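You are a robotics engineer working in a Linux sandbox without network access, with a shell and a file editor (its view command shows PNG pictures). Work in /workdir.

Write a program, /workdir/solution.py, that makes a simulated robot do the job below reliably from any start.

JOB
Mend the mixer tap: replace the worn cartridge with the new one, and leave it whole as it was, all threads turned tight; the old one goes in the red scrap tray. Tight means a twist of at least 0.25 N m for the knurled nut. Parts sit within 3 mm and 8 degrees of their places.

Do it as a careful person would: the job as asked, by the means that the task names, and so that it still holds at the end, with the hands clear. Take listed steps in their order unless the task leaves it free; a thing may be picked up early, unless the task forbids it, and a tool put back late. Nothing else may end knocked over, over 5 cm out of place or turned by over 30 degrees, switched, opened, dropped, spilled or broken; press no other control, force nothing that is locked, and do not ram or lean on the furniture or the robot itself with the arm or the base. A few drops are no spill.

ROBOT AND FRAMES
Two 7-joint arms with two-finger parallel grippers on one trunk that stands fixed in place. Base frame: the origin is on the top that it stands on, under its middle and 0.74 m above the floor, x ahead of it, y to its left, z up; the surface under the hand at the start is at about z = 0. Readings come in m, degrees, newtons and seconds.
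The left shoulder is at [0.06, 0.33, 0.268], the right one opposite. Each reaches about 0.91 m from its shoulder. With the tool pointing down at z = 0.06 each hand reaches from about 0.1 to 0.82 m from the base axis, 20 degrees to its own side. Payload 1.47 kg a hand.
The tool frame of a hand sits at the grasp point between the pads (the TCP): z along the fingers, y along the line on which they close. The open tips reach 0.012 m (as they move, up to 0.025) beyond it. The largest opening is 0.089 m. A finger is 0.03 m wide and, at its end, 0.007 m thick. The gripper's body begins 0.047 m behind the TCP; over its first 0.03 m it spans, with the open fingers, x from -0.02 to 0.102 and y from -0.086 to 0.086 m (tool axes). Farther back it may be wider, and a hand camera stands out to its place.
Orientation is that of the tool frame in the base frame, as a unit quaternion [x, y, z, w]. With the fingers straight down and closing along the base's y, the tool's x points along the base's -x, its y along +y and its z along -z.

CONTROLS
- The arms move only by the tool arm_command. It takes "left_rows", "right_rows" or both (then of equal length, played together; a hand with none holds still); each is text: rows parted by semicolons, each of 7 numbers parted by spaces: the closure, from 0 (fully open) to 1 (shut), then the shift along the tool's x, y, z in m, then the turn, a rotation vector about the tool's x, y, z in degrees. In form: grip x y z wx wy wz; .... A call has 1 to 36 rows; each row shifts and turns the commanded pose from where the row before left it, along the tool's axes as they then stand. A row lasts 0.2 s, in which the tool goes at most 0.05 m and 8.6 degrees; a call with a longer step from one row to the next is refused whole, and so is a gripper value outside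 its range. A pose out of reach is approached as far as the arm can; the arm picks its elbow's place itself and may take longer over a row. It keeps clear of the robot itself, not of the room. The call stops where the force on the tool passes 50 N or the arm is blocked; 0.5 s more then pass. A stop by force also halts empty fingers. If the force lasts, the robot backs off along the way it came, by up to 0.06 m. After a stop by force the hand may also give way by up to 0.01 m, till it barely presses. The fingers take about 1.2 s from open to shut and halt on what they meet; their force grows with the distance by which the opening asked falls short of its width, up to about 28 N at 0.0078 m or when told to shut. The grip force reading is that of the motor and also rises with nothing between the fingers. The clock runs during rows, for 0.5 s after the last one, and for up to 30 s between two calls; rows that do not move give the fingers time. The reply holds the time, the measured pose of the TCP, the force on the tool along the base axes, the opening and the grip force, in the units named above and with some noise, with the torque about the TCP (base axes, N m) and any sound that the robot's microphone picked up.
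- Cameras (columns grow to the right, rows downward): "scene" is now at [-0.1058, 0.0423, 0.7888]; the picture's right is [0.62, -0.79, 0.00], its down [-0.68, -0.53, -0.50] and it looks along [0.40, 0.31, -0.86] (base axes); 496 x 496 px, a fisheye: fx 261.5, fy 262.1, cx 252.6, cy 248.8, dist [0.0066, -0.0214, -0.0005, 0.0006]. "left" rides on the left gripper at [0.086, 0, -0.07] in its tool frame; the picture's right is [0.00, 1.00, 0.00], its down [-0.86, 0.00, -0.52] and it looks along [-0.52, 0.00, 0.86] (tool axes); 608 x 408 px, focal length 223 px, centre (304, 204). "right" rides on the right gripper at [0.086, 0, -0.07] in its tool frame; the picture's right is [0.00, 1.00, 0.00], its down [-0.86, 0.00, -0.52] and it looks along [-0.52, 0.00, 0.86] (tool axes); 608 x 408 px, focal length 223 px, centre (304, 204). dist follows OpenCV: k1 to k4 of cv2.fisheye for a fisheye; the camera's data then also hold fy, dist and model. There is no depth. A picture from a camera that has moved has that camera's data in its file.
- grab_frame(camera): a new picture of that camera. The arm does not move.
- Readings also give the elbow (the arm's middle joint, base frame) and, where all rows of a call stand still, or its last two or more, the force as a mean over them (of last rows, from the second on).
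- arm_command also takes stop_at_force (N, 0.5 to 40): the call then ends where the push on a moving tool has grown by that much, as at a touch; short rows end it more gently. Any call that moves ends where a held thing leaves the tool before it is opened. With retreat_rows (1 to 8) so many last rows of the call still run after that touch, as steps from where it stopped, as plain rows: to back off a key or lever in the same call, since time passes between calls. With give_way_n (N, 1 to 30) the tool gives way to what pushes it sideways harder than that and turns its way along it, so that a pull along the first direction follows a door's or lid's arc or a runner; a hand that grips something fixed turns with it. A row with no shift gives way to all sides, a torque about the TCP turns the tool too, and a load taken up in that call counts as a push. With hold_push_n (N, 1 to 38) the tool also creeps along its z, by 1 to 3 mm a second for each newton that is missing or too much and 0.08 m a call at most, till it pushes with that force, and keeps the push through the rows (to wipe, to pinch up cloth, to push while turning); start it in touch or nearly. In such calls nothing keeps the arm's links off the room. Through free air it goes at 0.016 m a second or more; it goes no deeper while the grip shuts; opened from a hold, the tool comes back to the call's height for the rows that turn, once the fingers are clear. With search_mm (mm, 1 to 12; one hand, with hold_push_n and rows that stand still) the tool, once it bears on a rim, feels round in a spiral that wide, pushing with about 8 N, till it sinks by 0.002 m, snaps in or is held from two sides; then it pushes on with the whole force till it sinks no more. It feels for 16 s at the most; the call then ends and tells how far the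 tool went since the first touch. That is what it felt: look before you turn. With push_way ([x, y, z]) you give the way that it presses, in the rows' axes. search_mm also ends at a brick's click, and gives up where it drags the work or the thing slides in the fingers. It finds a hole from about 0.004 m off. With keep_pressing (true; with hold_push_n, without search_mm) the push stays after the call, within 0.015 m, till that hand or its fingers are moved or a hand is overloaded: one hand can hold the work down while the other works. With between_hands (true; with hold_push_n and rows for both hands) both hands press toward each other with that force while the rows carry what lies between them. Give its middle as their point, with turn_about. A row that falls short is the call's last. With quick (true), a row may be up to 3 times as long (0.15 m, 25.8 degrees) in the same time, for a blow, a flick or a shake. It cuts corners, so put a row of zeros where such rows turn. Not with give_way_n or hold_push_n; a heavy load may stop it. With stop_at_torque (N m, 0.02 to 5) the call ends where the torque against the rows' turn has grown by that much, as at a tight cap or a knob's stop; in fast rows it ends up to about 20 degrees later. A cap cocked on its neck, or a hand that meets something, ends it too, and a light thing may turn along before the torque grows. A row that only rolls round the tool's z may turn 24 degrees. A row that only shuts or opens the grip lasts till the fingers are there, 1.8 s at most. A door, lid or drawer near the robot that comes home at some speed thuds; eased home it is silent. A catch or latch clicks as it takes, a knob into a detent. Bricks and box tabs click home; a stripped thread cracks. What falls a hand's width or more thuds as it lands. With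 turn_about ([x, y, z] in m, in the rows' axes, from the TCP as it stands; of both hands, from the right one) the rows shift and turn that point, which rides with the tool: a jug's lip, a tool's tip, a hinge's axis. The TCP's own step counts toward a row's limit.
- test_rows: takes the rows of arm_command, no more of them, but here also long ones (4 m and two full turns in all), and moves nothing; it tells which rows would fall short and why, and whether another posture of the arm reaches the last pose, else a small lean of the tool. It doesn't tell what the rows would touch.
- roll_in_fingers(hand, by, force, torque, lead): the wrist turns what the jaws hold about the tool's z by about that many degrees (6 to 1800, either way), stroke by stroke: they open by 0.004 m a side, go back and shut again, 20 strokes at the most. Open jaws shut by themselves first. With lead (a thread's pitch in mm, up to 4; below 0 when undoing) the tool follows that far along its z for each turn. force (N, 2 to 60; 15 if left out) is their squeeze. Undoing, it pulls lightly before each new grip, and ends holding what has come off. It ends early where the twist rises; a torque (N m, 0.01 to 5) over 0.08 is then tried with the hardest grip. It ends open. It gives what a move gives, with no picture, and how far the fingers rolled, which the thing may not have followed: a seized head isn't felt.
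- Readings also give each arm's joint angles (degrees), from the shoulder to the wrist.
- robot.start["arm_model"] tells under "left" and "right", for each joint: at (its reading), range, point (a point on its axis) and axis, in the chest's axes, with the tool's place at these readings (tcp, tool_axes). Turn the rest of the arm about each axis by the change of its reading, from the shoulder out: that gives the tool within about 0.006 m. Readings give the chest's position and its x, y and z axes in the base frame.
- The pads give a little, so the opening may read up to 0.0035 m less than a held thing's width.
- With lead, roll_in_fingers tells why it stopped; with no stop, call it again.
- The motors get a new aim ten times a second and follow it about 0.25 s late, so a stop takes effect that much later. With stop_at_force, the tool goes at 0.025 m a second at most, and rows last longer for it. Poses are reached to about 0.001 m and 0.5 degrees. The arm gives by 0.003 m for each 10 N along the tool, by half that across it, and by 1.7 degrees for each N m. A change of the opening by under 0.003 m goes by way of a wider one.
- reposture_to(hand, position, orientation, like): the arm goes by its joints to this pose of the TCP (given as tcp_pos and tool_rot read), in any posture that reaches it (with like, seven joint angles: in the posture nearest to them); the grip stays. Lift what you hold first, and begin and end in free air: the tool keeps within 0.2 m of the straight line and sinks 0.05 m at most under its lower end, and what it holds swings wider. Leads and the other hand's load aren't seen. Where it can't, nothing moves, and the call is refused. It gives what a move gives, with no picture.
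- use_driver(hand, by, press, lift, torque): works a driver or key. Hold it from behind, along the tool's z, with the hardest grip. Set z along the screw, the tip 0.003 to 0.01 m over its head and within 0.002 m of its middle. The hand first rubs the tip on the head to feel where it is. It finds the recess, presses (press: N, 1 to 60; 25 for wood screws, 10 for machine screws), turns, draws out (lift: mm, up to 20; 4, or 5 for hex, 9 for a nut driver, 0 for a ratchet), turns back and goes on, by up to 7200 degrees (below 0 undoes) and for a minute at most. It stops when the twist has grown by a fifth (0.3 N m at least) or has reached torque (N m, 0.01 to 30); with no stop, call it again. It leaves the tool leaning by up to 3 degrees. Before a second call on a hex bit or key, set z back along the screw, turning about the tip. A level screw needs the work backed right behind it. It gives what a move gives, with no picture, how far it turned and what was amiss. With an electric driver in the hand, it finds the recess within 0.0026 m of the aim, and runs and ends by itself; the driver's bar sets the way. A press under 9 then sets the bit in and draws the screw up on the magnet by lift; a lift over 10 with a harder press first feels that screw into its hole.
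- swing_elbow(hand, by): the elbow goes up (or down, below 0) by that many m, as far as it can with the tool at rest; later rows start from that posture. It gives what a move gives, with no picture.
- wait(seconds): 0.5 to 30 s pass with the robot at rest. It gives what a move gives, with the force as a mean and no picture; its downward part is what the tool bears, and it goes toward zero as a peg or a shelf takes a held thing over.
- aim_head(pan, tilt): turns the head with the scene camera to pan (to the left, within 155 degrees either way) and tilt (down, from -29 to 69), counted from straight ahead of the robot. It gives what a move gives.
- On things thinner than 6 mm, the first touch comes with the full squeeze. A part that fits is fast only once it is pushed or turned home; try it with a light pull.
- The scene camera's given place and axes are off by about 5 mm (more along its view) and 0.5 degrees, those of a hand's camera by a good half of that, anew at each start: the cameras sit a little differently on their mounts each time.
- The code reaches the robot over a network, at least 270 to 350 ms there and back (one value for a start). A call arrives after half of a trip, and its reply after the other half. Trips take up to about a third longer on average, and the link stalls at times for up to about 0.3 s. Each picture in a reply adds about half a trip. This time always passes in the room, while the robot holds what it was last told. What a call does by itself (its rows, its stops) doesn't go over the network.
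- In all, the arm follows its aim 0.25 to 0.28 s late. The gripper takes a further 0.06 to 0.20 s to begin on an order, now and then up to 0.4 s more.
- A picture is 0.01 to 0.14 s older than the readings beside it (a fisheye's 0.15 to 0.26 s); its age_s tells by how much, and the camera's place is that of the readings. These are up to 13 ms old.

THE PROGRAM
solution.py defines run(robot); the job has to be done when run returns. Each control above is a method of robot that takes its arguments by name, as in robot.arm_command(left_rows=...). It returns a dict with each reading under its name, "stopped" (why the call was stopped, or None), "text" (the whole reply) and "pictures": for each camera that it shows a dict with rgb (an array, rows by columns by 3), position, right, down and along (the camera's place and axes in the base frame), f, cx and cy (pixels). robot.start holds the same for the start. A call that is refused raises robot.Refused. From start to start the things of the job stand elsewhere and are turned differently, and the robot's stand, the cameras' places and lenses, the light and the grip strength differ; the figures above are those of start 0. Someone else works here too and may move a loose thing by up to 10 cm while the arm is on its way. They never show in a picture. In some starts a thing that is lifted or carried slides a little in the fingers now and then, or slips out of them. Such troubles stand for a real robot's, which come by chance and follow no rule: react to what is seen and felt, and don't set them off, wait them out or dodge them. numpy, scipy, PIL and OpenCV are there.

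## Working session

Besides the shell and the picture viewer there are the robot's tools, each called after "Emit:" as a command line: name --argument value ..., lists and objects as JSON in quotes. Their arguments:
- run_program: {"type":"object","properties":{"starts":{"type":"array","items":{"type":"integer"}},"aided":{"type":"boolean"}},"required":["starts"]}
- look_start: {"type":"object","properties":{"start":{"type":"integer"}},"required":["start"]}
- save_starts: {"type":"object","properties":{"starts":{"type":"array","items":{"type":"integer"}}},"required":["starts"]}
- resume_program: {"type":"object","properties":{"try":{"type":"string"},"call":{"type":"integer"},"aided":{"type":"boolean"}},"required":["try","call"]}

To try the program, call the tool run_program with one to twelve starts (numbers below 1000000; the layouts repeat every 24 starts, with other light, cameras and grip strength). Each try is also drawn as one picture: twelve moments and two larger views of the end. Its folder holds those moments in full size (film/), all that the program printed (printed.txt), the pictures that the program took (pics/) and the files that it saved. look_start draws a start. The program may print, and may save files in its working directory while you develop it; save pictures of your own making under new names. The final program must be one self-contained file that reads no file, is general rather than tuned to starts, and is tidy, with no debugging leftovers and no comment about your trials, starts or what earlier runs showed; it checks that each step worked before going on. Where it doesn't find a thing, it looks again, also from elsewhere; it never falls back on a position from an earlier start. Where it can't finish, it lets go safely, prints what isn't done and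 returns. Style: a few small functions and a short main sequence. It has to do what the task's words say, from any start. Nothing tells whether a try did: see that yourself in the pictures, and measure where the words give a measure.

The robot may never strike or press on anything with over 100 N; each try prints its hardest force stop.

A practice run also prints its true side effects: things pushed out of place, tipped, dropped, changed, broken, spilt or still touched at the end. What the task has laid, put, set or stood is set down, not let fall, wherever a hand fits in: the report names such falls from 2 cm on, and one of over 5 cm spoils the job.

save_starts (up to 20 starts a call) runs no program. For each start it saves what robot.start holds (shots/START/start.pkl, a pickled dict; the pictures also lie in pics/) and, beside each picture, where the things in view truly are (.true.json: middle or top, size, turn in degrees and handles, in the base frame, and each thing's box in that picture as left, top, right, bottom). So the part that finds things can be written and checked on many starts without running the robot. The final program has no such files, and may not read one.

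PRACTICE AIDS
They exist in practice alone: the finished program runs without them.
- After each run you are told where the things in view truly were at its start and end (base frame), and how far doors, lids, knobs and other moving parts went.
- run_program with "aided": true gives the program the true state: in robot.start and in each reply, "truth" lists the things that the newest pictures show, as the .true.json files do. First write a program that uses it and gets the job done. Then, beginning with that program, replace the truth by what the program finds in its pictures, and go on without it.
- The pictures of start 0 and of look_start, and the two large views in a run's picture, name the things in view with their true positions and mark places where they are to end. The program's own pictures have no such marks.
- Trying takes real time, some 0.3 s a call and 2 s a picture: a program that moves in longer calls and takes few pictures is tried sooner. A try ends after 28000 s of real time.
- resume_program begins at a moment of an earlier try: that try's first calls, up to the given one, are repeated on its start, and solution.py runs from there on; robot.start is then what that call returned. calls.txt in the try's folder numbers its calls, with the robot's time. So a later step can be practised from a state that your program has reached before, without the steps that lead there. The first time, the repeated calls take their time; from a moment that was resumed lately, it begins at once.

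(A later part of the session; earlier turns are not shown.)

```bash
cd /workdir && cat src/c_shapes.py src/b_arm.py
```

```text
# ---------------------------------------------------------------- the things

def circle(radius, centre=(0, 0), arc=(0, 360)):
    return np.array([at(centre, 0) + radius * unit(a) for a in np.linspace(*arc, 25)])


def oblong(x0, x1, y):
    return np.array([[x0, -y, 0], [x1, -y, 0], [x1, y, 0], [x0, y, 0]])


def piece(colour, *layers):
    """The convex piece round some outlines, each at its height."""
    return [(colour, np.concatenate([outline + z * UP for outline, z in layers]))]


def solid(colour, outline, z0, z1):
    """A prism whose top stands out against its sides."""
    return piece(colour, (outline, z0), (outline, z1)) + piece(colour, (outline, z1 + 1e-4))


def resting(pieces, underside, turns, falls, ground="table"):
    """The shapes of a part upright, and fallen over by each triple of turns about z, x and y."""
    shapes, body = [Shape(pieces, turns, ground)], pieces[0][1]
    for fall in falls:
        r = Rotation.from_euler("zxy", fall, degrees=True).as_matrix()
        shift = at(r[:, 2] * body[:, 2].max() / 2, np.min(body @ r[2]))
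        top, bottom = ([(colour, corners @ r.T - shift) for colour, corners in side] for side in (pieces, underside))
        shapes.append(Shape(top, turns if fall[2] > 90 else max(turns, 18), ground, r[:, 2], bottom))
    return tuple(shapes)


def cartridge(colour, stem):
    pieces = solid(colour, circle(0.0175), 0, 0.036) + solid(stem, oblong(-0.0048, 0.0048, 0.0048), 0.051, 0.066)
    neck = piece(None, (circle(0.012), 0.036), (circle(0.012), 0.051))
    lying = resting(pieces[:3] + neck, [], 18, [(0, 0, 90)], None)[1]
    for shade, arc in ("blue", (-32, 32)), (colour, (32, 148)), ("red", (148, 212)), (colour, (212, 328)):
        sector = np.concatenate([circle(0.0117, arc=arc), circle(0.0057, arc=arc)])
        pieces += piece(shade, (sector, 0.036), (sector, 0.051))
    return Shape(pieces, 18, None), lying


@dataclass(frozen=True, eq=False)
class Part:
    name: str
    shapes: tuple       # the upright one first
    width: float = 0    # between the fingers
    grip: float = 0     # height of the TCP over its foot when held
    gap: float = 0      # between the fingertips when they press it home,
    top: float = 0      # and how high over its foot they then touch it
    seat: float = 0     # height of its foot when fitted,
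    entry: float = 0    # and when it first meets the tap
    sure: float = SURE  # more for a part whose colour is common in the room


DOTS = {"red": np.array([-0.044, -0.0325, 0]), "blue": np.array([0.044, -0.0325, 0])}
BLOCK_TOP = 0.02
TAP = Part("tap", (Shape(
    solid("wood", oblong(-0.06, 0.06, 0.05), 0, BLOCK_TOP) + piece(None, (circle(0.026), 0.02), (circle(0.026), 0.106))
    + piece(None, *((circle(0.011)[:, ::-1] + (x, 0, 0), z) for x, z in ((0.025, 0.057), (0.16, 0.094), (0.185, 0.088))))
    + sum((piece(colour, (circle(0.008, p), BLOCK_TOP + 2e-4)) for colour, p in DOTS.items()), []), 24),))
TRAY = Part("scrap tray", (Shape(solid("red", oblong(-0.065, 0.065, 0.05), 0, 0.03), 24),))
HANDLE = Part("handle", resting(
    piece("grey", (circle(0.018), 0), (circle(0.018), 0.018), (circle(0.015), 0.022)) + piece("grey", (circle(0.015), 0.0221))
    + piece("grey", (oblong(0.016, 0.017, 0.0065), 0.0185), (oblong(0.08, 0.081, 0.007), 0.028), (oblong(0.08, 0.081, 0.007), 0.032)),
    piece("grey", (circle(0.018), 0)) + piece(None, (oblong(-0.006, 0.006, 0.006), 0)),
    36, [(-8, 90, 0), (8, -90, 0), (0, 0, 186)]),
    width=0.036, grip=0.0255, gap=0, top=0.0255, seat=0.135, entry=0.149, sure=0.2)
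DOME = Part("trim dome", resting(
    piece("black", (circle(0.027), 0), (circle(0.027), 0.016), (circle(0.022), 0.0235), (circle(0.013), 0.0255))
    + piece(None, (circle(0.013), 0.0256)), piece(None, (circle(0.013), 0.0245)), 1, [(0, 0, 90), (0, 0, 180)]),
    width=0.054, grip=0.0255, gap=0.032, top=0.0275, seat=0.103, entry=0.149, sure=0.2)
NUT = Part("knurled nut", resting(
    solid("brass", circle(0.024), 0, 0.0143) + piece(None, (circle(0.0123), 0.0145)),
    piece("brass", (circle(0.02), 0)) + piece(None, (circle(0.0123), 0.012)), 1, [(0, 0, 90), (0, 0, 180)]),
    width=0.048, grip=0.025, gap=0.032, top=0.0165, seat=0.105, entry=0.149)
NEW = Part("new cartridge", cartridge("grey", "brass"), width=0.024, grip=0.063, gap=0, top=0.069, seat=0.08, entry=0.113)
WORN = replace(NEW, name="worn cartridge", shapes=cartridge("wood", None), sure=0.2)


# ---------------------------------------------------------------- moving

@dataclass
class Hold:
    """How a part sits in the fingers."""
    part: Part
    yaw: float      # its turn from the hand's heading
    tilt: tuple     # the hand's pitch and bank for setting it down
    drop: float     # from the pads down to its foot
    ready: bool     # whether it stands upright along the tool's axis


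class Slipped(Exception):
    """The held part has left the fingers above that place."""

    def __init__(self, part, place):
        super().__init__(f"the {part.name} slipped from the fingers")
        self.part, self.place = part, place


class Arm:
    """One arm. The hand's heading is the bearing of its camera side, and a pitch raises that side."""

    def __init__(self, robot, side):
        model = robot.start["arm_model"][side]
        self.robot, self.side, self.reply = robot, side, robot.start
        self.shoulder = np.add(model["point"][0], robot.start["chest position"])
        self.mirror = np.sign(model["axis"][0][2])
        self.grip, self.hold, self.parked = 0.0, None, False
        self.home = at(self.shoulder + 0.4 * unit(self.outward(self.pos)), HIGH)

    def read(self, name):
        return self.reply[f"{self.side}_{name}"]

    @property
    def pos(self):
        return np.array(self.read("tcp_pos"))

    @property
    def rot(self):
        return Rotation.from_quat(self.read("tool_rot")).as_matrix()

    @property
    def heading(self):
        return bearing(self.rot[:, 1]) + 90

    def outward(self, p):
        return bearing(p - self.shoulder)

    def turn(self, p, heading):
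        """The wrist's roll from the middle of its range."""
        return wrap(heading - self.outward(p))

    def wrist(self, p, fingers):
        """The wrist's reach and height from the shoulder, with the TCP at p and the fingers pointing that way."""
        out = unit(self.outward(p))
        across = out - fingers * (out @ fingers)
        wrist = p - self.shoulder - 0.247 * fingers - 0.076 * across / np.linalg.norm(across)
        return wrist @ out, wrist[2]

    def overreach(self, p, fingers):
        reach, height = self.wrist(p, fingers)
        span = np.hypot(reach, height)
        return max(0, 0.085 - reach, 0.145 - span, span - 0.63, 0.13 - self.shoulder[2] - height)

    def lean(self, p):
        """The least lean of the fingers away from the shoulder with which the hand gets to p."""
        side = unit(self.outward(p) - 90)
        return next((a for a in sorted(range(-40, 50), key=abs) if not self.overreach(p, spin(side, a) @ -UP)), 60)

    def aim(self, p, heading, pitch=0, bank=0):
        """The hand's axes at p: so tilted, or else as nearly straight down as the arm allows."""
        tilt = pitch * unit(heading - 90) + bank * unit(heading) if pitch or bank else self.lean(p) * unit(self.outward(p) - 90)
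        return spin(tilt, 1) @ spin(UP, heading) @ np.diag([1.0, -1.0, -1.0])

    def rows(self, p, r, step, turn=8.0):
        """Rows straight to the pose, the last steps ever shorter."""
        shift, twist = self.rot.T @ (p - self.pos), Rotation.from_matrix(self.rot.T @ r).as_rotvec(degrees=True)
        n = int(max(np.linalg.norm(shift) / step, np.linalg.norm(twist) / turn)) + 1
        marks = np.append(np.arange(n), [n - 0.4, n - 0.1, n]) / n
        return [[*(shift @ spin(twist, a) * (b - a)), *(twist * (b - a))] for a, b in zip(marks, marks[1:])]

    def text(self, rows):
        return {f"{self.side}_rows": "; ".join(" ".join(f"{v:.5f}" for v in (self.grip, *row)) for row in rows)}

    def call(self, control, **arguments):
        try:
            self.reply = getattr(self.robot, control)(**arguments)
        except self.robot.Refused as refusal:
            raise Failed(f"the {self.side} arm refuses: {refusal}") from None
        if self.hold and self.read("width") < 0.006:
            hold, self.hold = self.hold, None
            raise Slipped(hold.part, Place(at(self.pos, 0), self.heading + hold.yaw, hold.part.shapes[0]))
        return self.reply["stopped"]

    def play(self, rows, **options):
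        """Play rows; tell why they stopped, if they did."""
        for k in range(0, len(rows), 36):
            if self.call("arm_command", **self.text(rows[k:k + 36]), **options):
                break
        return self.reply["stopped"]

    def nudge(self, forward=0.0, roll=0.0, **options):
        """Make one small step along and about the tool's axis, and come to rest."""
        return self.play([[0, 0, forward, 0, 0, roll]] + [[0] * 6] * 2, **options)

    def fingers(self, gap):
        self.grip = float(np.clip(1 - gap / OPENING, 0, 1))
        self.play([[0] * 6])

    def roll(self, angle, step=24.0, lead=0.0, **options):
        """Turn about the tool's axis, clockwise from above, advancing by lead a turn."""
        n = int(abs(angle) / (step + 1e-6)) + 1
        return self.play([[0, 0, lead * angle / 360 / n, 0, 0, angle / n]] * n, **options)

    def check_reach(self, p, r):
        if f"{self.side} hand would fall short" in self.robot.test_rows(**self.text(self.rows(p, r, 4, 180))):
            raise Failed(f"the {self.side} hand would fall short")

    def move(self, p, r, step=0.035, slack=0.015):
        """Go straight to a pose; downward among the things, slowly and ready to stop."""
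        guard = {"stop_at_force": 12} if p[2] < min(HOVER, self.pos[2]) - 0.03 else {}
        stopped = self.play(self.rows(p, r, step), **guard)
        if stopped or np.linalg.norm(self.pos - p) > slack:
            raise Failed(f"the {self.side} hand did not get through: {stopped or 'out of reach'}")

    def settle(self, p, r):
        """Go to a pose close by, exactly."""
        for _ in range(2):
            if np.linalg.norm(self.pos - p) > 0.0008 or np.linalg.norm(self.rot - r) > 0.02:
                self.move(p, r, 0.02)

    def feel(self, p, force):
        """Go slowly toward p; tell whether the hand touched something on the way."""
        return bool(self.play(self.rows(p, self.rot, 0.005), stop_at_force=force))

    def rise(self, z):
        if self.pos[2] < z - 0.01:
            self.move(at(self.pos, z), self.aim(at(self.pos, z), self.heading), slack=0.05)

    def repose(self, p, r, joints):
        """Go to a pose by the joints, in the posture nearest to these; where the robot finds no way, ask it again."""
        for _ in range(3):
            with suppress(Failed):
                stopped = self.call("reposture_to", hand=self.side, position=p.tolist(),
                                    orientation=Rotation.from_matrix(r).as_quat().tolist(), like=[float(j) for j in joints])
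                break
        else:
            stopped = "no way found"
        if stopped:
            raise Failed(f"the {self.side} arm did not get through: {stopped}")

    def swing(self, p, heading):
        """Go by the joints to p, with the elbow up in the arm's own plane."""
        upper, fore, r = 0.2977, 0.3512, self.aim(p, heading)
        reach, height = self.wrist(p, r[:, 2])
        d = np.clip(np.hypot(reach, height), 0.1, 0.64)
        lift = np.degrees(np.arctan2(reach, height) - np.arccos((upper**2 + d**2 - fore**2) / (2 * upper * d))) - 10
        bend = 203 - np.degrees(np.arccos((upper**2 + fore**2 - d**2) / (2 * upper * fore)))
        self.repose(p, r, [self.mirror * self.outward(p), lift, 0, bend, 0,
                           180 - lift - bend - self.lean(p), -self.mirror * self.turn(p, heading)])

    def park(self, parked=True):
        """Stand upright, out of the way of the other arm and the head camera, or come down, where the arm began."""
        if parked != self.parked:
            out = self.outward(self.home)
            self.rise(HIGH)
            self.swing(self.home, out)
            if parked:
                p = self.shoulder + 0.12 * unit(out) + 0.86 * UP
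                self.repose(p, self.aim(p, out, 175), [self.mirror * out, -9, 0, 49, 0, -35, 0])
            self.parked = parked

    def arc(self, p):
        """The points that the hand passes as it swings to p."""
        ends = [(self.outward(q), apart(q, self.shoulder)) for q in (self.pos, p)]
        return np.array([self.shoulder + reach * unit(angle) for angle, reach in np.linspace(*ends, 30)])
```

```bash
cd /workdir && cat src/d_cell.py
```

```text
# ---------------------------------------------------------------- finding things, and room among them

HAND = np.array([*product((-0.015, 0.015), (-0.042, 0.042), (TIPS, 0.008, -0.008)),
                 *product((-0.015, 0.015), (-0.07, -0.045, 0.045, 0.07), [-0.028]),
                 *product(np.linspace(-0.02, 0.1, 7), np.linspace(-0.08, 0.08, 9), [-0.047]), (0.115, 0, -0.07),
                 *product((-0.05, 0, 0.05), (-0.05, 0, 0.05), (-0.1, -0.15, -0.2, -0.25))])
FINGER = np.array([*product((-0.016, 0.016), (0.044, 0.052), [0.014]), *product((-0.02, 0.02), (0.035, 0.086), [-0.047])])


class Cell:
    """The robot and what it knows: where it has seen the bare table, and where the things are."""

    def __init__(self, robot):
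        self.robot, self.arms = robot, [Arm(robot, side) for side in ("left", "right")]
        self.mounts = {camera: np.zeros(6) for camera in ("left", "right", "scene")}
        self.table, self.bare = apart(GRID, 0) < 0.3, np.zeros(GRID.shape[:2], bool)
        self.places, self.hints, self.tried, self.fitter, self.inset = {}, {}, [], None, None

    @property
    def tap(self):
        return self.places[TAP]

    def look(self, camera):
        picture = self.robot.grab_frame(camera=camera)["pictures"][camera]
        view = View(picture, GRID[self.table][::7], self.mounts[camera])
        self.bare |= (view.sample(view.colours["table"], GRID) > 0.7) & (apart(GRID, view.eye) < 1.5 * view.eye[2])
        return view

    def room(self, ignore=None):
        """For each level of height and each cell, the distance to the nearest thing. What is unknown counts as tall."""
        known, solid = np.zeros(GRID.shape[:2], np.uint8), np.zeros((len(LEVELS), *GRID.shape[:2]), np.uint8)
        for part, place in self.places.items():
            for corners in (place.put(corners) for _, corners in place.shape.pieces):
                outline = cv2.fillConvexPoly(0 * known, cv2.convexHull(cells(corners)[:, ::-1].copy()), 1)
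                known |= outline
                if part is not ignore:
                    solid[(LEVELS > corners[:, 2].min() - 0.02) & (LEVELS < corners[:, 2].max() + 0.003)] |= outline
        unknown = np.uint8(~(self.bare & self.table) & (cv2.dilate(known, np.ones((11, 11))) == 0))
        return np.array([distances(level == 0) for level in solid | cv2.morphologyEx(unknown, cv2.MORPH_OPEN, np.ones((4, 4)))])

    def awkward(self, points, *arms):
        """How far the points lie outside the region in which these arms work at ease, the helper's elbow over the table."""
        cost = 0
        for arm in self.arms:
            reach = apart(points, arm.shoulder)
            cost += np.maximum(0, (0.22 if set(arms) == {arm} else 0.28) - reach) + (arm in arms) * np.maximum(0, reach - 0.6)
            cost += (arm in arms) * np.maximum(0, arm.shoulder[0] - 0.1 - points[..., 0])
            if arm in arms and arm is not self.fitter:
                elbow = arm.shoulder - (points - arm.shoulder) * np.maximum(0, 0.42 / (reach[..., None] + 1e-6) - 1)
                cost += 5 * np.maximum(0, min(0.14, lookup(self.inset, arm.shoulder)) - lookup(self.inset, elbow))
        return cost

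    def arm_for(self, p, wanted=None):
        return min(self.arms, key=lambda arm: apart(p, arm.shoulder) + 10 * self.awkward(p, arm) - 0.5 * (arm is wanted))

    def travel(self, arm, p, r):
        """Move one hand up, across and down to a pose, high where it passes anything tall, with the other arm parked."""
        for each in sorted(self.arms, key=lambda each: each is arm):
            each.park(each is not arm)
        heading = bearing(r[:, 1]) + 90
        if apart(arm.pos, p) > 0.015 or abs(arm.turn(p, heading) - arm.turn(p, arm.heading)) > 15:
            room = lookup(self.room()[-1], arm.arc(p))
            z = max(p[2], HOVER if room.min() > min(0.12, room[0] - 0.02, room[-1] - 0.02) else HIGH)
            arm.rise(z)
            arm.swing(at(p, z), heading)
        if np.linalg.norm(arm.pos - p) > 0.002 or np.linalg.norm(arm.rot - r) > 0.03:
            arm.check_reach(p, r)
            arm.move(p, r)

    def hover(self, arm, options, part):
        """Of some (drawback, position, axes), take the pose with the most room that has not failed yet; stop short of it."""
        room = self.room(ignore=part)

        def crowding(points, margin):
            levels = np.maximum(0, np.searchsorted(LEVELS, points[:, 2]) - 1)
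            return np.sum(np.maximum(0, 1 - room[(levels, *cells(points).T)] / margin)**3)

        def cost(option):
            drawback, p, r = option
            wrist = p - 0.25 * r[:, 2] - 0.06 * UP
            forearm = np.linspace(wrist, wrist - 0.12 * unit(arm.outward(wrist)), 3)
            return (drawback + 0.08 * crowding(p + HAND @ r.T, 0.035) + 0.5 * (wrist[2] < 0.17) * crowding(forearm, 0.2)
                    + sum(5 * arm.overreach(p - back * r[:, 2], r[:, 2]) for back in (0, STANDOFF))
                    + sum(0.4 for q, s in self.tried if apart(p, q) < 0.02 and np.linalg.norm(r - s) < 0.6)
                    + strain(arm.turn(p, bearing(r[:, 1]) + 90)))

        for _, p, r in sorted(options, key=cost)[:4]:
            with suppress(Failed):
                self.tried.append((p, r))
                self.travel(arm, p + STANDOFF * (UP if arm.hold else -r[:, 2]), r)
                arm.check_reach(p, r)
                return p, r
        raise Failed(f"the {arm.side} hand cannot get down there")

    def survey(self):
        """Map the table with the head camera, and note where the tap and the tray seem to be."""
        for arm in self.arms:
            arm.park()
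        views = []
        for pan in 0, -60, 60:
            self.robot.aim_head(pan=pan, tilt=69)
            views.append(self.look("scene"))
        self.bare &= np.any([view.sample(view.off_hue - 0.12, GRID) < 0 for view in views], 0)
        sure = cv2.morphologyEx(np.uint8(self.bare), cv2.MORPH_OPEN, np.ones((9, 9)))
        outlines, _ = cv2.findContours(sure, cv2.RETR_EXTERNAL, cv2.CHAIN_APPROX_NONE)
        corners = cv2.boxPoints(cv2.minAreaRect(max(outlines, key=cv2.contourArea)))
        self.table = cv2.fillConvexPoly(0 * sure, np.int32(corners), 1) > 0
        self.inset = distances(self.table) - distances(~self.table)
        for foot, radius in [(np.zeros(3), 0.08)] + [(arm.shoulder, 0.06) for arm in self.arms]:
            self.table &= apart(GRID, foot) > radius
        for part in TAP, TRAY:
            found = [view.search(part.shapes, self.table) for view in views]
            self.hints[part] = [place.p for place in sorted(found, key=lambda place: -place.score) if place.score]
        if self.hints[TAP]:
            self.fitter = min(self.arms, key=lambda arm: apart(self.hints[TAP][0], arm.shoulder))

    def peek(self, arm, target, aside):
        """Take a picture from as nearly over the target as the hand gets at ease, at least so far aside from its last place."""
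        cost = apart(GRID, target) + 20 * np.maximum(0, 0.145 - self.room()[-1]) + 2 * self.awkward(GRID, arm)
        spot = at(GRID.reshape(-1, 3)[np.argmin(cost + (apart(GRID, arm.pos) < aside))], HOVER)
        turn = arm.turn(spot, bearing(target - spot)) % 180 - 90 if apart(target, spot) > 0.04 else 0
        if not arm.hold and arm.grip:
            arm.fingers(OPENING)
        self.travel(arm, spot, arm.aim(spot, arm.outward(spot) + turn))
        view = self.look(arm.side)
        for side in -1, 1:
            view.blank(arm.pos + FINGER * (1, side, 1) @ arm.rot.T)
        return view

    def sight(self, part, arm, target, aside):
        """The best match of a thing around the target, where no other known thing is."""
        view = self.peek(arm, target, aside)
        for other in set(self.places) - {part, TRAY}:
            for colour, corners in self.places[other].shape.pieces:
                if colour != "wood" or part is WORN:
                    view.blank(self.places[other].put(corners))
        return view.search(part.shapes, self.table & (apart(GRID, arm.pos) < 0.35), [target])

    def find(self, part, holder=None):
        """Look for a thing where it was or seemed to be, then ever farther around. A new place has to be seen twice."""
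        targets = [at(self.places[part].p, 0)] if part in self.places else list(self.hints.get(part, []))
        targets += sorted(peaks(self.room()[0] - 0.06, 0.18, 24), key=lambda p: apart(p, targets[0] if targets else 0))
        seen, aside = targets[:1], 0
        for target in targets[:9 if part in self.places else 20]:
            arm = holder or self.arm_for(targets[0] if part in self.places else target, self.fitter)
            with suppress(Failed):
                for _ in range(2):
                    place, aside = self.sight(part, arm, target, aside), 0.06
                    if place.score < part.sure or not lookup(self.table, place.p):
                        break
                    if apart(seen, place.p).min() < 0.02:
                        self.places[part] = place
                        return place
                    seen.append(target := place.p)
        raise Failed(f"the {part.name} is nowhere to be seen")

    def measure_tap(self):
        """Fix the tap's place, and the mount of the hand's camera with it, from the dots seen from several sides."""
        rough = self.find(TAP)
        self.fitter = arm = min(self.arms, key=lambda arm: apart(rough.p, arm.shoulder))
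        seen = []
        for y, (turn, z) in product((-0.06, -0.03, -0.1), ((120, HOVER), (40, HIGH), (-40, HOVER), (-120, HIGH))):
            if len(seen) >= 7 and turn == 120:
                break
            p = rough.put(np.array([0, y, z]))
            self.travel(arm, p, arm.aim(p, arm.outward(p) + turn))
            view = self.look(arm.side)
            block = view.refine(view.match(rough, 15))
            for colour, centre in DOTS.items():
                dot = view.fit(Shape(piece(colour, (circle(0.008), BLOCK_TOP)), 1, "wood"), block.put(centre), 0.008)
                if dot.score > 2 * SURE:
                    seen.append((view, centre + BLOCK_TOP * UP, view.project(dot.p + BLOCK_TOP * UP)))

        def misfit(x):
            tap = Place(at(x[:2], 0), x[2])
            for view, _, _ in seen:
                view.remount(x[3:])
            return np.concatenate([view.project(tap.put(point)) - pixel for view, point, pixel in seen] + [40 * x[3:]])

        fit = least_squares(misfit, [*rough.p[:2], rough.yaw, *np.zeros(6)], loss="soft_l1", f_scale=0.3, x_scale="jac")
        if len(seen) < 5 or np.median(np.abs(fit.fun)) > 0.5:
            raise Failed("the tap cannot be measured")
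        self.mounts[arm.side] = fit.x[3:]
        self.places[TAP] = replace(rough, p=at(fit.x[:2], 0), yaw=fit.x[2])
        self.hints[NEW] = [self.tap.p]
        for part in WORN, NUT, DOME, HANDLE:
            self.places[part] = Place(at(self.tap.p, part.seat), self.tap.yaw, part.shapes[0])


def strain(turn):
    """The drawback of a roll of the wrist near the end of its range."""
    return 0.01 * (turn / 140)**4 + (abs(turn) > 166)
```

```bash
cd /workdir && cat src/e_job.py; cat dev/exp2.py; cat mk.sh
```

```text
# ---------------------------------------------------------------- handling

def on_tap(place):
    return place.p[2] > 0.05


def best_grip(part, place):
    """The height of the pinch, the turns of the hand from the part, and the pitch, that suit the way the part lies."""
    if place.upright:
        return part.grip - PADS, range(0, 360, 180 if part is HANDLE else 15), 0
    if place.axis[2] < -0.5:
        return (0.017, (90, 270), PRONE) if part is HANDLE else (0.012, range(0, 360, 15), PRONE)
    if part is HANDLE:
        return 0.025, (0, 180), 0
    return place.shape.pieces[0][1][:, 2].mean(), (0, -15, 15, 180, 165, 195), 0 if part is WORN else PRONE


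def grasps(cell, arm, part, place):
    """The (drawback, position, axes) of the ways to take the part."""
    height, turns, best_pitch = best_grip(part, place)
    pinch = place.p + height * UP
    for turn, pitch in product(turns, [0] if on_tap(place) else [0, PRONE]):
        r = arm.aim(pinch + PADS * UP, place.yaw + turn, pitch)
        p = pinch - PADS * r[:, 2]
        tips = p + np.array([*product((-0.015, 0.015), (-0.035, 0.035), [TIPS])]) @ r.T
        drawback = 0.2 * ((pitch != best_pitch) + abs(r[2, 1]) + abs(place.axis @ r[:, 1]))
        if part in (NEW, HANDLE) and place.upright:
            drawback += strain(cell.fitter.turn(cell.tap.p, cell.tap.yaw + turn))
        if part is not WORN and place.axis @ r[:, 0] < -0.7:
            drawback += 0.3
        yield drawback, p + max(0, place.p[2] + 0.001 - tips[:, 2].min()) * UP, r


def approach(cell, arm, part):
    """Bring the open fingers over the part, look at it once more, and give the pose in which to take it."""
    for _ in range(3):
        place = cell.places[part]
        p, r = cell.hover(arm, grasps(cell, arm, part, place), part)
        if on_tap(place):
            return p, r
        view = cell.look(arm.side)
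        same, other = view.refine(view.match(place, 25)), best(view.fit(shape, place.p, 0.015) for shape in part.shapes)
        if max(same.score, other.score) < SURE:
            break
        cell.places[part] = same if same.score > 0.9 * other.score else other
        if cell.places[part] is same:
            turned = spin(UP, same.yaw - place.yaw)
            return same.p + turned @ (p - place.p), turned @ r
    raise Failed(f"the {part.name} is not where it was")


def hold_on(arm, part, place, exact):
    """Check the grip, and tell how the part sits in it and how the hand has to tilt to set it down."""
    x, y, z = arm.rot.T @ place.axis
    ready = exact and place.upright and z < -0.999 and abs(arm.read("width") - part.width) < 0.003
    if not ready and (on_tap(place) or abs(arm.read("width") - part.width) > 0.018):
        raise Failed(f"the fingers did not get the {part.name}")
    if place.upright or part is WORN or x < -0.7:
        tilt = (0 if ready else round(np.degrees(np.arcsin(arm.rot[2, 0]))), 0)
    else:
        tilt = (0, -BANKED * np.sign(y)) if abs(y) > 0.7 else (RAISED, 0)
    return Hold(part, place.yaw - arm.heading, tilt, part.grip - PADS if place.upright else 0.022, ready)


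def pick(cell, arm, part):
    """Take the part from where it was last found, and lift it clear."""
    arm.fingers(part.width + 0.035)
    p, r = approach(cell, arm, part)
    place = cell.places[part]
    arm.settle(p - STANDOFF * r[:, 2], r)
    short = arm.feel(p, 5) * np.linalg.norm(arm.pos - p)
    if short > 0.025:
        raise Failed(f"the fingers met something beside the {part.name}")
    arm.settle(p if short < 0.003 else arm.pos + 0.002 * UP, r)
    arm.fingers(0)
    arm.hold = hold_on(arm, part, place, short < 0.003)
    cell.tried.clear()
    if part is NUT and on_tap(place):
        unscrew(cell, arm)
    del cell.places[part]
    lift = max(0.03, on_tap(place) * (part.entry + 0.008 - place.p[2]))
    arm.move(arm.pos + lift * UP - 0.1 * at(r[:, 2], 0), arm.rot, 0.01)


def release(cell, arm, p):
    """Let go of the part, which stands at p, and draw back."""
    hold, arm.hold = arm.hold, None
    if hold:
        cell.places[hold.part] = Place(p, arm.heading + hold.yaw, hold.part.shapes[0])
    arm.fingers(arm.read("width") + 0.016)
    if arm.rot[2, 2] > -0.99:
        arm.play([[0, 0, -0.01, 0, 0, 0]] * 4)
    arm.rise(HOVER)


def set_down(cell, arm, spots):
    """Stand the held part on the handiest of the spots."""
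    hold, options = arm.hold, []
    for (rank, spot), turn in product(enumerate(spots), range(-135, 136, 15)):
        pinch = spot + hold.drop * UP
        r = arm.aim(pinch + PADS * UP, arm.outward(spot) + turn, *hold.tilt)
        options.append((0.02 * rank + 0.2 * abs(r[2, 1]), pinch - PADS * r[:, 2], r))
    p, r = cell.hover(arm, options, hold.part)
    if not arm.feel(p - 0.02 * UP, 3) or arm.pos[2] > p[2] + 0.025:
        raise Failed(f"the {hold.part.name} does not come to stand")
    cell.tried.clear()
    release(cell, arm, at(p + PADS * r[:, 2], 0))


def lay_aside(cell, arm, next_arm):
    """Stand the held part where the table is free, near the tap, off the edge and in reach of the arm that will take it."""
    room, size = cell.room(), max(apart(corners, 0).max() for _, corners in arm.hold.part.shapes[0].pieces)
    merit = (2 + 8 * np.minimum(room[0], size + 0.045) + 4 * np.minimum(room[4], 0.12) + np.minimum(cell.inset, 0.22)
             - apart(GRID, cell.tap.p) - 5 * cell.awkward(GRID, arm, next_arm))
    set_down(cell, arm, peaks(merit, 0.08, 8))


def take(cell, part, wanted):
    """Get the part upright into the wanted hand, by way of the table where that hand cannot take it so."""
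    for _ in range(6):
        place = cell.places[part] if on_tap(cell.places[part]) else cell.find(part)
        arm = cell.arm_for(place.p, wanted)
        pick(cell, arm, part)
        if arm is wanted and (arm.hold.ready or part is WORN):
            return
        lay_aside(cell, arm, wanted)
    raise Failed(f"the {part.name} cannot be taken upright")


def regrip(cell, arm, turn):
    """Take the nut afresh, with the wrist at that turn and the fingertips clear of the tap's shoulder."""
    p, hold = at(cell.tap.p, NUT.seat + NUT.grip + 0.003), arm.hold
    arm.hold = None
    arm.fingers(NUT.width + 0.012)
    arm.roll(arm.turn(p, arm.heading) - turn)
    arm.settle(p, arm.aim(p, arm.outward(p) + turn))
    arm.fingers(0)
    arm.hold = hold


def unscrew(cell, arm):
    """Turn the nut till it follows a light pull."""
    for _ in range(12):
        z = arm.pos[2]
        arm.nudge(forward=-0.003)
        if arm.pos[2] > z + 0.002:
            return
        regrip(cell, arm, -STROKE / 2)
        arm.roll(-STROKE, 20, 2 * PITCH)
    raise Failed("the nut does not come off")


def screw_on(cell, arm):
    """Run the nut down till it bears, then tighten it in small steps."""
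    for _ in range(12):
        regrip(cell, arm, STROKE / 2)
        if arm.roll(STROKE, 8, 2 * PITCH, stop_at_torque=0.12):
            twists = [0]
            while len(twists) < 12 and twists[-1] < 1.6 * TIGHT:
                arm.nudge(roll=1.2)
                twists.append(arm.read("ft_torque")[2])
            if max(twists) > 1.25 * TIGHT:
                return
    raise Failed("the nut does not get tight")


def insert(cell, arm):
    """Lower the held part onto the tap, feeling round, and turning it to and fro if it is keyed."""
    part, keyed = arm.hold.part, arm.hold.part in (NEW, HANDLE)
    goal = at(cell.tap.p, part.seat + part.grip + (3 * PITCH if part is NUT else 0))
    r = arm.aim(goal, cell.tap.yaw - arm.hold.yaw if keyed else arm.outward(goal))
    above = at(goal, part.entry + part.grip + 0.012)
    cell.travel(arm, above, r)
    arm.settle(above, r)

    def sunk():
        arm.feel(at(arm.pos, goal[2] - 0.003), 5)
        return arm.pos[2] < goal[2] + 0.0015

    for sway in 0, 0, 8, 20, 35:
        if sunk():
            return
        arm.nudge(hold_push_n=8, search_mm=4)
        for angle in (sway, -2 * sway, sway) if keyed and sway else ():
            if sunk():
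                return
            arm.roll(angle, 2, hold_push_n=5, stop_at_torque=0.15)
    if not engaged(cell, arm):
        raise Failed(f"the {part.name} does not go on")


def engaged(cell, arm):
    """Whether the held part is so far down on the tap that it will stay there."""
    part = arm.hold.part
    return apart(arm.pos, cell.tap.p) < 0.01 and arm.pos[2] - part.grip < part.seat + 0.011


def press_home(cell, part):
    """Press on the part with the fingertips; note and give how far over its seat it sits, if it is on the tap."""
    arm, place = cell.fitter, cell.places[part]
    home = at(cell.tap.p, part.seat + part.top + TIPS)
    r = arm.aim(home, min(place.yaw - 90, place.yaw + 90, key=lambda heading: abs(arm.turn(home, heading))))
    above = home + (part.entry - part.seat + 0.008) * UP
    arm.fingers(part.gap)
    cell.travel(arm, above, r)
    arm.settle(above, r)
    arm.feel(home - 0.007 * UP, 10)
    proud = arm.pos[2] - home[2]
    arm.rise(HOVER)
    cocked = min(0.01, proud / 2) if part in (NUT, DOME) else 0
    cell.places[part] = replace(place, p=at(home, part.seat + proud - cocked) if proud > -0.003 else at(place.p, 0))
    return proud


# ---------------------------------------------------------------- the job

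def inspect(cell, part):
    cell.survey()
    cell.measure_tap()
    cell.find(part)


def remove(cell, part):
    if on_tap(cell.places[part]):
        take(cell, part, cell.fitter)
        lay_aside(cell, cell.fitter, cell.fitter)
    cell.find(part)


def scrap(cell, part):
    arm = cell.arm_for(cell.find(TRAY).p, cell.fitter)
    take(cell, part, arm)
    set_down(cell, arm, [cell.find(TRAY, arm).p + 0.004 * UP])
    tray = cell.find(TRAY)
    if (np.abs((cell.find(part).p - tray.p) @ spin(UP, tray.yaw))[:2] > (0.055, 0.04)).any():
        raise Failed(f"the {part.name} is not in the tray")


def fit(cell, part):
    arm = cell.fitter
    take(cell, part, arm)
    insert(cell, arm)
    if part is NUT:
        screw_on(cell, arm)
    release(cell, arm, at(cell.tap.p, part.seat))
    if abs(press_home(cell, part)) > 0.002:
        raise Failed(f"the {part.name} does not sit on its seat")


def free_hands(cell):
    """Leave what a hand holds on the tap or the table, and draw the hands back."""
    for arm in cell.arms:
        if arm.hold and not engaged(cell, arm):
            arm.move(at(arm.pos, max(HOVER, arm.pos[2])), arm.rot, 0.015)
            lay_aside(cell, arm, arm)
        elif arm.pos[2] < HOVER - 0.005:
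            release(cell, arm, at(arm.pos, arm.pos[2] - arm.hold.part.grip) if arm.hold else None)


def attempt(cell, step, part):
    """Do a step, beginning again from where things then are if it goes wrong; tell whether it got done."""
    for again in range(8):
        try:
            free_hands(cell)
            if again and part in cell.places and apart(cell.places[part].p, cell.tap.p) < 0.1:
                press_home(cell, part)
            step(cell, part)
            return True
        except (Failed, Slipped) as failure:
            print(f"{step.__name__} {part.name}: {failure}")
            if isinstance(failure, Slipped):
                cell.places[failure.part] = failure.place
    return False


def withdraw(cell, _):
    for arm in cell.arms:
        arm.park()


def run(robot):
    cell = Cell(robot)
    steps = [(inspect, NEW), (remove, HANDLE), (remove, DOME), (remove, NUT), (scrap, WORN),
             (fit, NEW), (fit, NUT), (fit, DOME), (fit, HANDLE)]
    while steps and attempt(cell, *steps[0]):
        steps.pop(0)
    attempt(cell, withdraw, TRAY)
    print("Not done: " + ", ".join(f"{step.__name__} {part.name}" for step, part in steps) if steps else "The tap is mended.")

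# ======== experiment: let the parts fall around the tap and fetch them again
def spill(cell, part):
    arm = cell.fitter
    for _ in range(50):
        d = RNG[0].normal(0, 0.07, 3); p = at(cell.tap.p + d, RNG[0].uniform(0.2, 0.25))
        if cell.awkward(p, arm) < 0.03 and lookup(cell.room()[-1], p) > 0.14: break
    cell.travel(arm, p, arm.aim(p, arm.outward(p) + RNG[0].uniform(-120, 120)))
    hold, arm.hold = arm.hold, None; arm.fingers(OPENING); arm.play([[0] * 6] * 8)
    cell.places[part] = Place(at(p, 0), 0, part.shapes[0]); CURRENT[0] = part
    look(cell, arm.side, 'spilt'); log('SPILT', part.name, p)
def fetch(cell, part):
    take(cell, part, cell.fitter)
def aside(cell, part):
    take(cell, part, cell.fitter); lay_aside(cell, cell.fitter, cell.fitter)
RNG = [None]
def _run(robot):
    cell = Cell(robot); RNG[0] = np.random.default_rng(int(abs(cell.arms[0].pos.sum()) * 1e6) + int(cell.robot.start['pictures']['scene']['rgb'].sum()))
    global print
    fails = []
    def print(*a):
        log('PRINT', *a); fails.append(a)
        if sum('nowhere' in str(f) for f in fails) > 0 or len(fails) > 5: raise GeneratorExit
    attempt(cell, inspect, NEW)
    for part in HANDLE, DOME, NUT, NEW, DOME, HANDLE, NUT, NEW:
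        if part in LOST: continue
        fails.clear(); t0 = CLOCK[0]; was = ''
        try:
            if not attempt(cell, fetch, part): break
            fails.clear()
            try: spill(cell, part)
            except Slipped as e: cell.places[part] = e.place
            t0 = CLOCK[0]; ok = attempt(cell, aside, part)
        except GeneratorExit: ok = False
        t = true_place(part)[1]; rel = (np.array(t['centre']) - cell.tap.p) @ spin(UP, cell.tap.yaw)
        SUMMARY.append('%s %d+%d f%d' % (part.name[:3], t0, CLOCK[0] - t0, len(fails)) + ('' if ok else ' LOST %s %s' % (np.round(rel, 2), t['tilt'])))
        if not ok:
            LOST.append(part); cell.places.pop(part, None)
            if apart(rel, 0) < 0.03: break
    attempt(cell, withdraw, TRAY)
LOST = []
#!/bin/bash
# usage: mk.sh [dev]
cd /workdir; cat src/a_head.py src/c_see.py src/c_shapes.py src/b_arm.py src/d_cell.py src/e_job.py > solution.py
for f in "$@"; do cat dev/$f.py >> solution.py; done; python3 dev/names.py; wc -l solution.py
```

```bash
cd /workdir && cat dev/hook.py; cat lg.sh; cat dev/ed.py; cat dev/dv.py; cat dev/vload.py; ls; ./mk.sh hook exp2
```

```text
# ======== development logging only
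import builtins, os, pickle, sys, time, traceback
np.set_printoptions(suppress=True, linewidth=220, precision=4)
SUMMARY, SEEN, LAST, NLOOK, CLOCK = [], {}, {}, [0], [0]
TNAME = {'handle': 'tap handle', 'scrap tray': 'scrap'}
def log(*a):
    with open('log.txt', 'a') as f: builtins.print('%6.1f' % CLOCK[0], *a, file=f)
def print(*a):
    log('PRINT', *a); SUMMARY.append('%d:' % CLOCK[0] + ' '.join(map(str, a))[:110])
    if sum('nowhere' in s for s in SUMMARY) >= 2 or len(SUMMARY) > 9: raise KeyboardInterrupt
def true_place(part):
    t = SEEN.get(TNAME.get(part.name, part.name))
    if part is TAP: return TRUE_TAP[0], None
    if not t: return None, None
    if part is TRAY: return Place(at(t['top'], 0), t['yaw']), t
    return Place(at(np.array(t['centre']) - (0.0315 * unit(t['yaw']) if part is HANDLE else 0), t['foot_top_z'][0]), t['yaw']), t
TRUE_TAP = [None]
def versus(part, place):
    q, t = true_place(part)
    if q is None: return 'score %.2f at %s (no truth)' % (place.score, place.p)
    fresh = t is None or t in LAST.get('truth', [])
    return 'score %.2f shape %s at %s err %s yaw %.1f%s%s' % (place.score, part.shapes.index(place.shape) if place.shape in part.shapes else None, place.p,
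        np.round((place.p - q.p)[:2] * 1e3, 1), wrap(place.yaw - q.yaw), ' tilt %s' % t['tilt'] if t and t.get('tilt') else '', '' if fresh else ' STALE')
class Proxy:
    def __init__(s, robot): s.robot = robot; s.start = robot.start; s.Refused = robot.Refused
    def __getattr__(s, name):
        def f(**k):
            try: r = getattr(s.robot, name)(**k)
            except s.robot.Refused as e: log('REFUSED', name, e, str(k)[:200]); SUMMARY.append('%d REFUSED' % CLOCK[0]); raise
            CLOCK[0] = r.get('t', CLOCK[0])
            if name == 'grab_frame':
                LAST.clear(); LAST.update(r)
                for t in r.get('truth', []): SEEN[t['name']] = t
            elif name == 'test_rows':
                if any('fall short' in x for x in r): log('  test_rows short', [str(v)[:150] for x, v in r.items() if 'fall short' in x])
            elif name != 'aim_head':
                side = k.get('hand') or ('left' if 'left_rows' in k else 'right'); g = lambda n: r.get(side + '_' + n)
                heard = [l for l in r['text'].split('\n') if l.startswith(('heard', 'the ' + side))]
                R = Rotation.from_quat(g('tool_rot')).as_matrix()
                log('  ', sys._getframe(2).f_back.f_code.co_name if name == 'arm_command' else name, side[0], g('tcp_pos'), 'h %.1f lean %.1f' % (bearing(R[:, 1]) + 90, np.degrees(np.arccos(min(1, -R[2, 2])))),
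                    'F', g('mean force') or g('contact_force'), 'T', g('ft_torque'), 'w', g('width'), 'J', np.int32(g('joint angles')), *heard, (r['stopped'] or '')[:75])
                if 'crack' in r['text']: SUMMARY.append('CRACK')
                if 'leant' in r['text']: SUMMARY.append('%d LEANT' % CLOCK[0])
            return r
        return f
_look = Cell.look
def look(self, camera, tag=None):
    view = _look(self, camera); NLOOK[0] += 1; tag = tag or sys._getframe(1).f_code.co_name
    arm = [a for a in self.arms if a.side == camera] or self.arms
    os.makedirs('data', exist_ok=True)
    pickle.dump(dict(P=view.picture, truth=LAST.get('truth', []), seen=dict(SEEN), tag=tag, side=arm[0].side, pos=arm[0].pos, rot=arm[0].rot, width=arm[0].read('width'),
                     mount=self.mounts[camera], part=CURRENT[0] and CURRENT[0].name), open('data/%03d_%s.pkl' % (NLOOK[0], tag), 'wb'))
    log('LOOK', NLOOK[0], tag)
    for part, place in self.places.items():
        q, t = true_place(part)
        if part is not TAP and t in LAST.get('truth', []) and not t.get('tilt', 0) > 20 and apart(q.p, place.p) > 0.02: log('MOVED', part.name, place.p, q.p)
    return view
Cell.look = look
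CURRENT = [None]
def traced(owner, name, after=None, before=None):
    f = getattr(owner, name) if owner else globals()[name]
    def g(*a, **k):
        if before: before(*a, **k)
        r = f(*a, **k)
        if after: after(r, *a, **k)
        return r
    g.__name__ = name
    setattr(owner, name, g) if owner else globals().__setitem__(name, g)
def setcur(c, part, *a): CURRENT[0] = part
DEPTH = [0]
def b_search(*a): DEPTH[0] = 1
def a_search(r, v, shapes, *a):
    DEPTH[0] = 0; part = [p for p in (TAP, TRAY, HANDLE, DOME, NUT, NEW, WORN) if p.shapes is shapes][0]; log('SEARCH', part.name, versus(part, r))
def a_fit(r, v, shape, *a):
    if not DEPTH[0]: log('FIT', versus(CURRENT[0], r) if shape in CURRENT[0].shapes and shape.ground != 'wood' else 'dot %.2f' % r.score)
traced(View, 'search', a_search, b_search); traced(View, 'fit', a_fit)
traced(Cell, 'find', None, setcur)
def a_tap(r, c):
    log('TAP', versus(TAP, c.tap), 'fitter', c.fitter.side, 'mount', np.round(c.mounts[c.fitter.side] * 1e3, 1))
    if TRUE_TAP[0]: SUMMARY.append('tap err %s %.1f' % (np.round((c.tap.p - TRUE_TAP[0].p)[:2] * 1e3, 1), wrap(c.tap.yaw - TRUE_TAP[0].yaw)))
traced(Cell, 'measure_tap', a_tap)
def b_survey_search(c):
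    pass
def in_hand(c, arm, *a):
    if 'truth' not in c.robot.start: return
    CURRENT[0] = arm.hold.part; bare = c.bare.copy(); look(c, arm.side, 'held'); c.bare = bare
    q, t = true_place(arm.hold.part)
    if t: log('HELD', arm.hold.part.name, 'in tool', np.round(arm.rot.T @ (q.p - arm.pos) * 1e3, 1), 'centre', np.round(arm.rot.T @ (t['centre'] - arm.pos) * 1e3, 1), 'yaw err %.1f' % wrap(arm.heading + arm.hold.yaw - q.yaw), 'tilt', t['tilt'], 'tilt', arm.hold.tilt)
traced(None, 'set_down', None, in_hand); traced(None, 'insert', None, in_hand)
traced(None, 'pick', None, lambda c, arm, part: (setcur(c, part), log('PICK', part.name, arm.side)))
def a_press(r, c, part):
    log('PRESS', part.name, 'proud %.1f' % (r * 1e3))
    if 'truth' in c.robot.start: look(c, c.fitter.side, 'pressed'); log('TRUE', true_place(part)[1])
traced(None, 'press_home', a_press)
def a_step(r, c, step, part):
    log('STEP', step.__name__, part.name, r)
    room = c.room(); cv2.imwrite('room.png', np.uint8(np.clip(np.dstack([room[0], room[5], room[-1]]) * 2500 + 40 * c.table[..., None], 0, 255)))
traced(None, 'attempt', a_step)
_run = run
def run(robot):
    for t in robot.start.get('truth', []): SEEN[t['name']] = t
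    class Lazy:
        def __getitem__(s, k): return Place(at(SEEN['trim dome']['centre'], 0), SEEN['tap handle']['yaw']) if s.v is None and 'trim dome' in SEEN and 'tap handle' in SEEN else s.v
        v = None
    global TRUE_TAP
    TRUE_TAP = Lazy()
    traced(Cell, 'measure_tap', lambda r, c: setattr(TRUE_TAP, 'v', TRUE_TAP[0]))
    t0 = time.process_time()
    try: _run(Proxy(robot))
    except KeyboardInterrupt: SUMMARY.append('ABORT')
    except Exception: log(traceback.format_exc()); SUMMARY.append(traceback.format_exc()[-400:])
    builtins.print(SUMMARY, 'cpu %d t %d' % (time.process_time() - t0, CLOCK[0]))
#!/bin/bash
# lg.sh run start t0 t1 [width]
awk -v a=$3 -v b=$4 '$1>=a && $1<=b' /workdir/runs/$1_start$2/log.txt | grep -v LOOK | sed -e 's/ T \[[^]]*\]//' -e 's/  */ /g' -e 's/the force on the tool changed by as much as/touch/' -e 's/, /,/g' | cut -c1-${5:-190}
import os
os.chdir('/workdir')
def path(f): return f if '/' in f else 'src/'+[x for x in os.listdir('src') if x.endswith(f+'.py')][0]
def sub(f, a, b):
    f=path(f); s=open(f).read(); assert s.count(a)==1, (f,s.count(a),a); open(f,'w').write(s.replace(a,b))
def between(f, a, b, new):
    f=path(f); s=open(f).read(); i=s.index(a); j=s.index(b,i) if b else len(s); open(f,'w').write(s[:i]+new+s[j:])
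import sys,pickle,glob,cv2,numpy as np
sys.path.insert(0,'/workdir')
from mont import mont
fs=sys.argv[3:]
mont([pickle.load(open(f,'rb'))['P']['rgb'][:,:,::-1].copy() for f in fs],'/workdir/v/m.png',int(sys.argv[1]),float(sys.argv[2]),[f[5:].replace('/data','')[:-4] for f in fs])
import sys,pickle,glob,os,json,time
sys.path.insert(0,'/workdir'); sys.path.insert(0,'/workdir/dev')
from mont import mont
for f in ('a_head','c_see','c_shapes','b_arm','d_cell','e_job'): exec(open('/workdir/src/%s.py'%f).read())
np.set_printoptions(suppress=True, linewidth=200, precision=4)
def recs(run): return [dict(pickle.load(open(f,'rb')),f=f) for f in sorted(glob.glob(run+'/data/*.pkl'))]
def tappose(t): return Place(at(t['trim dome']['centre'],0),t['tap handle']['yaw'],TAP.shapes[0])
def tablepts(tap):
    g=np.stack(np.meshgrid(np.arange(-0.58,0.65,0.02),np.arange(-0.3,0.55,0.02),[0.]),-1).reshape(-1,3)
    return tap.put(g)
PARTS={'tap handle':HANDLE,'trim dome':DOME,'knurled nut':NUT,'new cartridge':NEW,'worn cartridge':WORN,'scrap':TRAY}
def foot(t):
    if t['name']=='scrap': return Place(at(t['top'],0),t['yaw'],TRAY.shapes[0])
    c=np.array(t['centre'])-(0.0315*unit(t['yaw']) if 'handle' in t['name'] else 0)
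    return Place(at(c,t['foot_top_z'][0]),t['yaw'],PARTS[t['name']].shapes[0])
def overlay(v,pl,size=0.05,out=300,draw=True):
    u=v.project(pl.p+[0,0,0.02]); d=np.linalg.norm(pl.p-v.eye); w=size*v.picture['f']/d; s=out/(2*w)
    M=np.array([[s,0,out/2-s*u[0]],[0,s,out/2-s*u[1]]])
    im=cv2.warpAffine(v.picture['rgb'][:,:,::-1],M,(out,out),flags=cv2.INTER_CUBIC)
    im=np.clip(im*(min(3,220/(1+np.percentile(im,98)))),0,255).astype(np.uint8)
    if draw and pl.shape:
        pieces = sorted((pl.put(c) for _, c in pl.shape.pieces), key=lambda c: (c[:, 2].max(), -np.linalg.norm(c.mean(0) - v.eye)))
        cv=np.zeros((out,out),np.uint8)
        for k,c in enumerate(pieces,1): cv2.fillConvexPoly(cv,cv2.convexHull(np.int32(np.clip(v.project(c)*s+M[:,2],-2000,2000)*16)),k,shift=4)
        e=(cv!=np.roll(cv,1,0))|(cv!=np.roll(cv,1,1)); yy,xx=np.mgrid[:out,:out]
        im[e&((xx+yy)%4<2)]=(0,255,0)
    return im
def dotpos(v,tap,colour):
    return v.fit(Shape(piece(colour,(circle(0.008),0.02)),1,'wood'),tap.put(DOTS[colour]),0.008)
_M={}
def true_mount(run,side):
    fn=f'{run}/mount_{side}.npy'
    if os.path.exists(fn): return np.load(fn)
    R=recs(run); tap=tappose(R[2]['seen']); tp=tablepts(tap); obs=[]
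    for r in R:
        if r['P'].get('model') or r['side']!=side: continue
        v=View(r['P'],tp,np.zeros(6))
        for c in DOTS:
            X=tap.put(DOTS[c]+0.02*UP); u=v.project(X)
            if not(20<u[0]<588 and 20<u[1]<380): continue
            q=dotpos(v,tap,c)
            if q.score>0.3: obs.append((v,X,v.project(q.p+0.02*UP),q.score))
    def res(x):
        o=[x/[.003,.003,.005,.006,.006,.006]*0.2]
        for v,X,u,_ in obs: v.remount(x); o.append(v.project(X)-u)
        return np.concatenate(o)
    s=least_squares(res,np.zeros(6),loss='soft_l1',f_scale=0.4,x_scale=1e-3)
    np.save(fn,s.x); return s.x
__pycache__
dev
last.sh
lg.sh
ls_truth.py
mk.sh
mka.sh
mont.py
pics
runs
shots
solution.py
src
start0
v
unused: ['b_survey_search']
1152 solution.py
```

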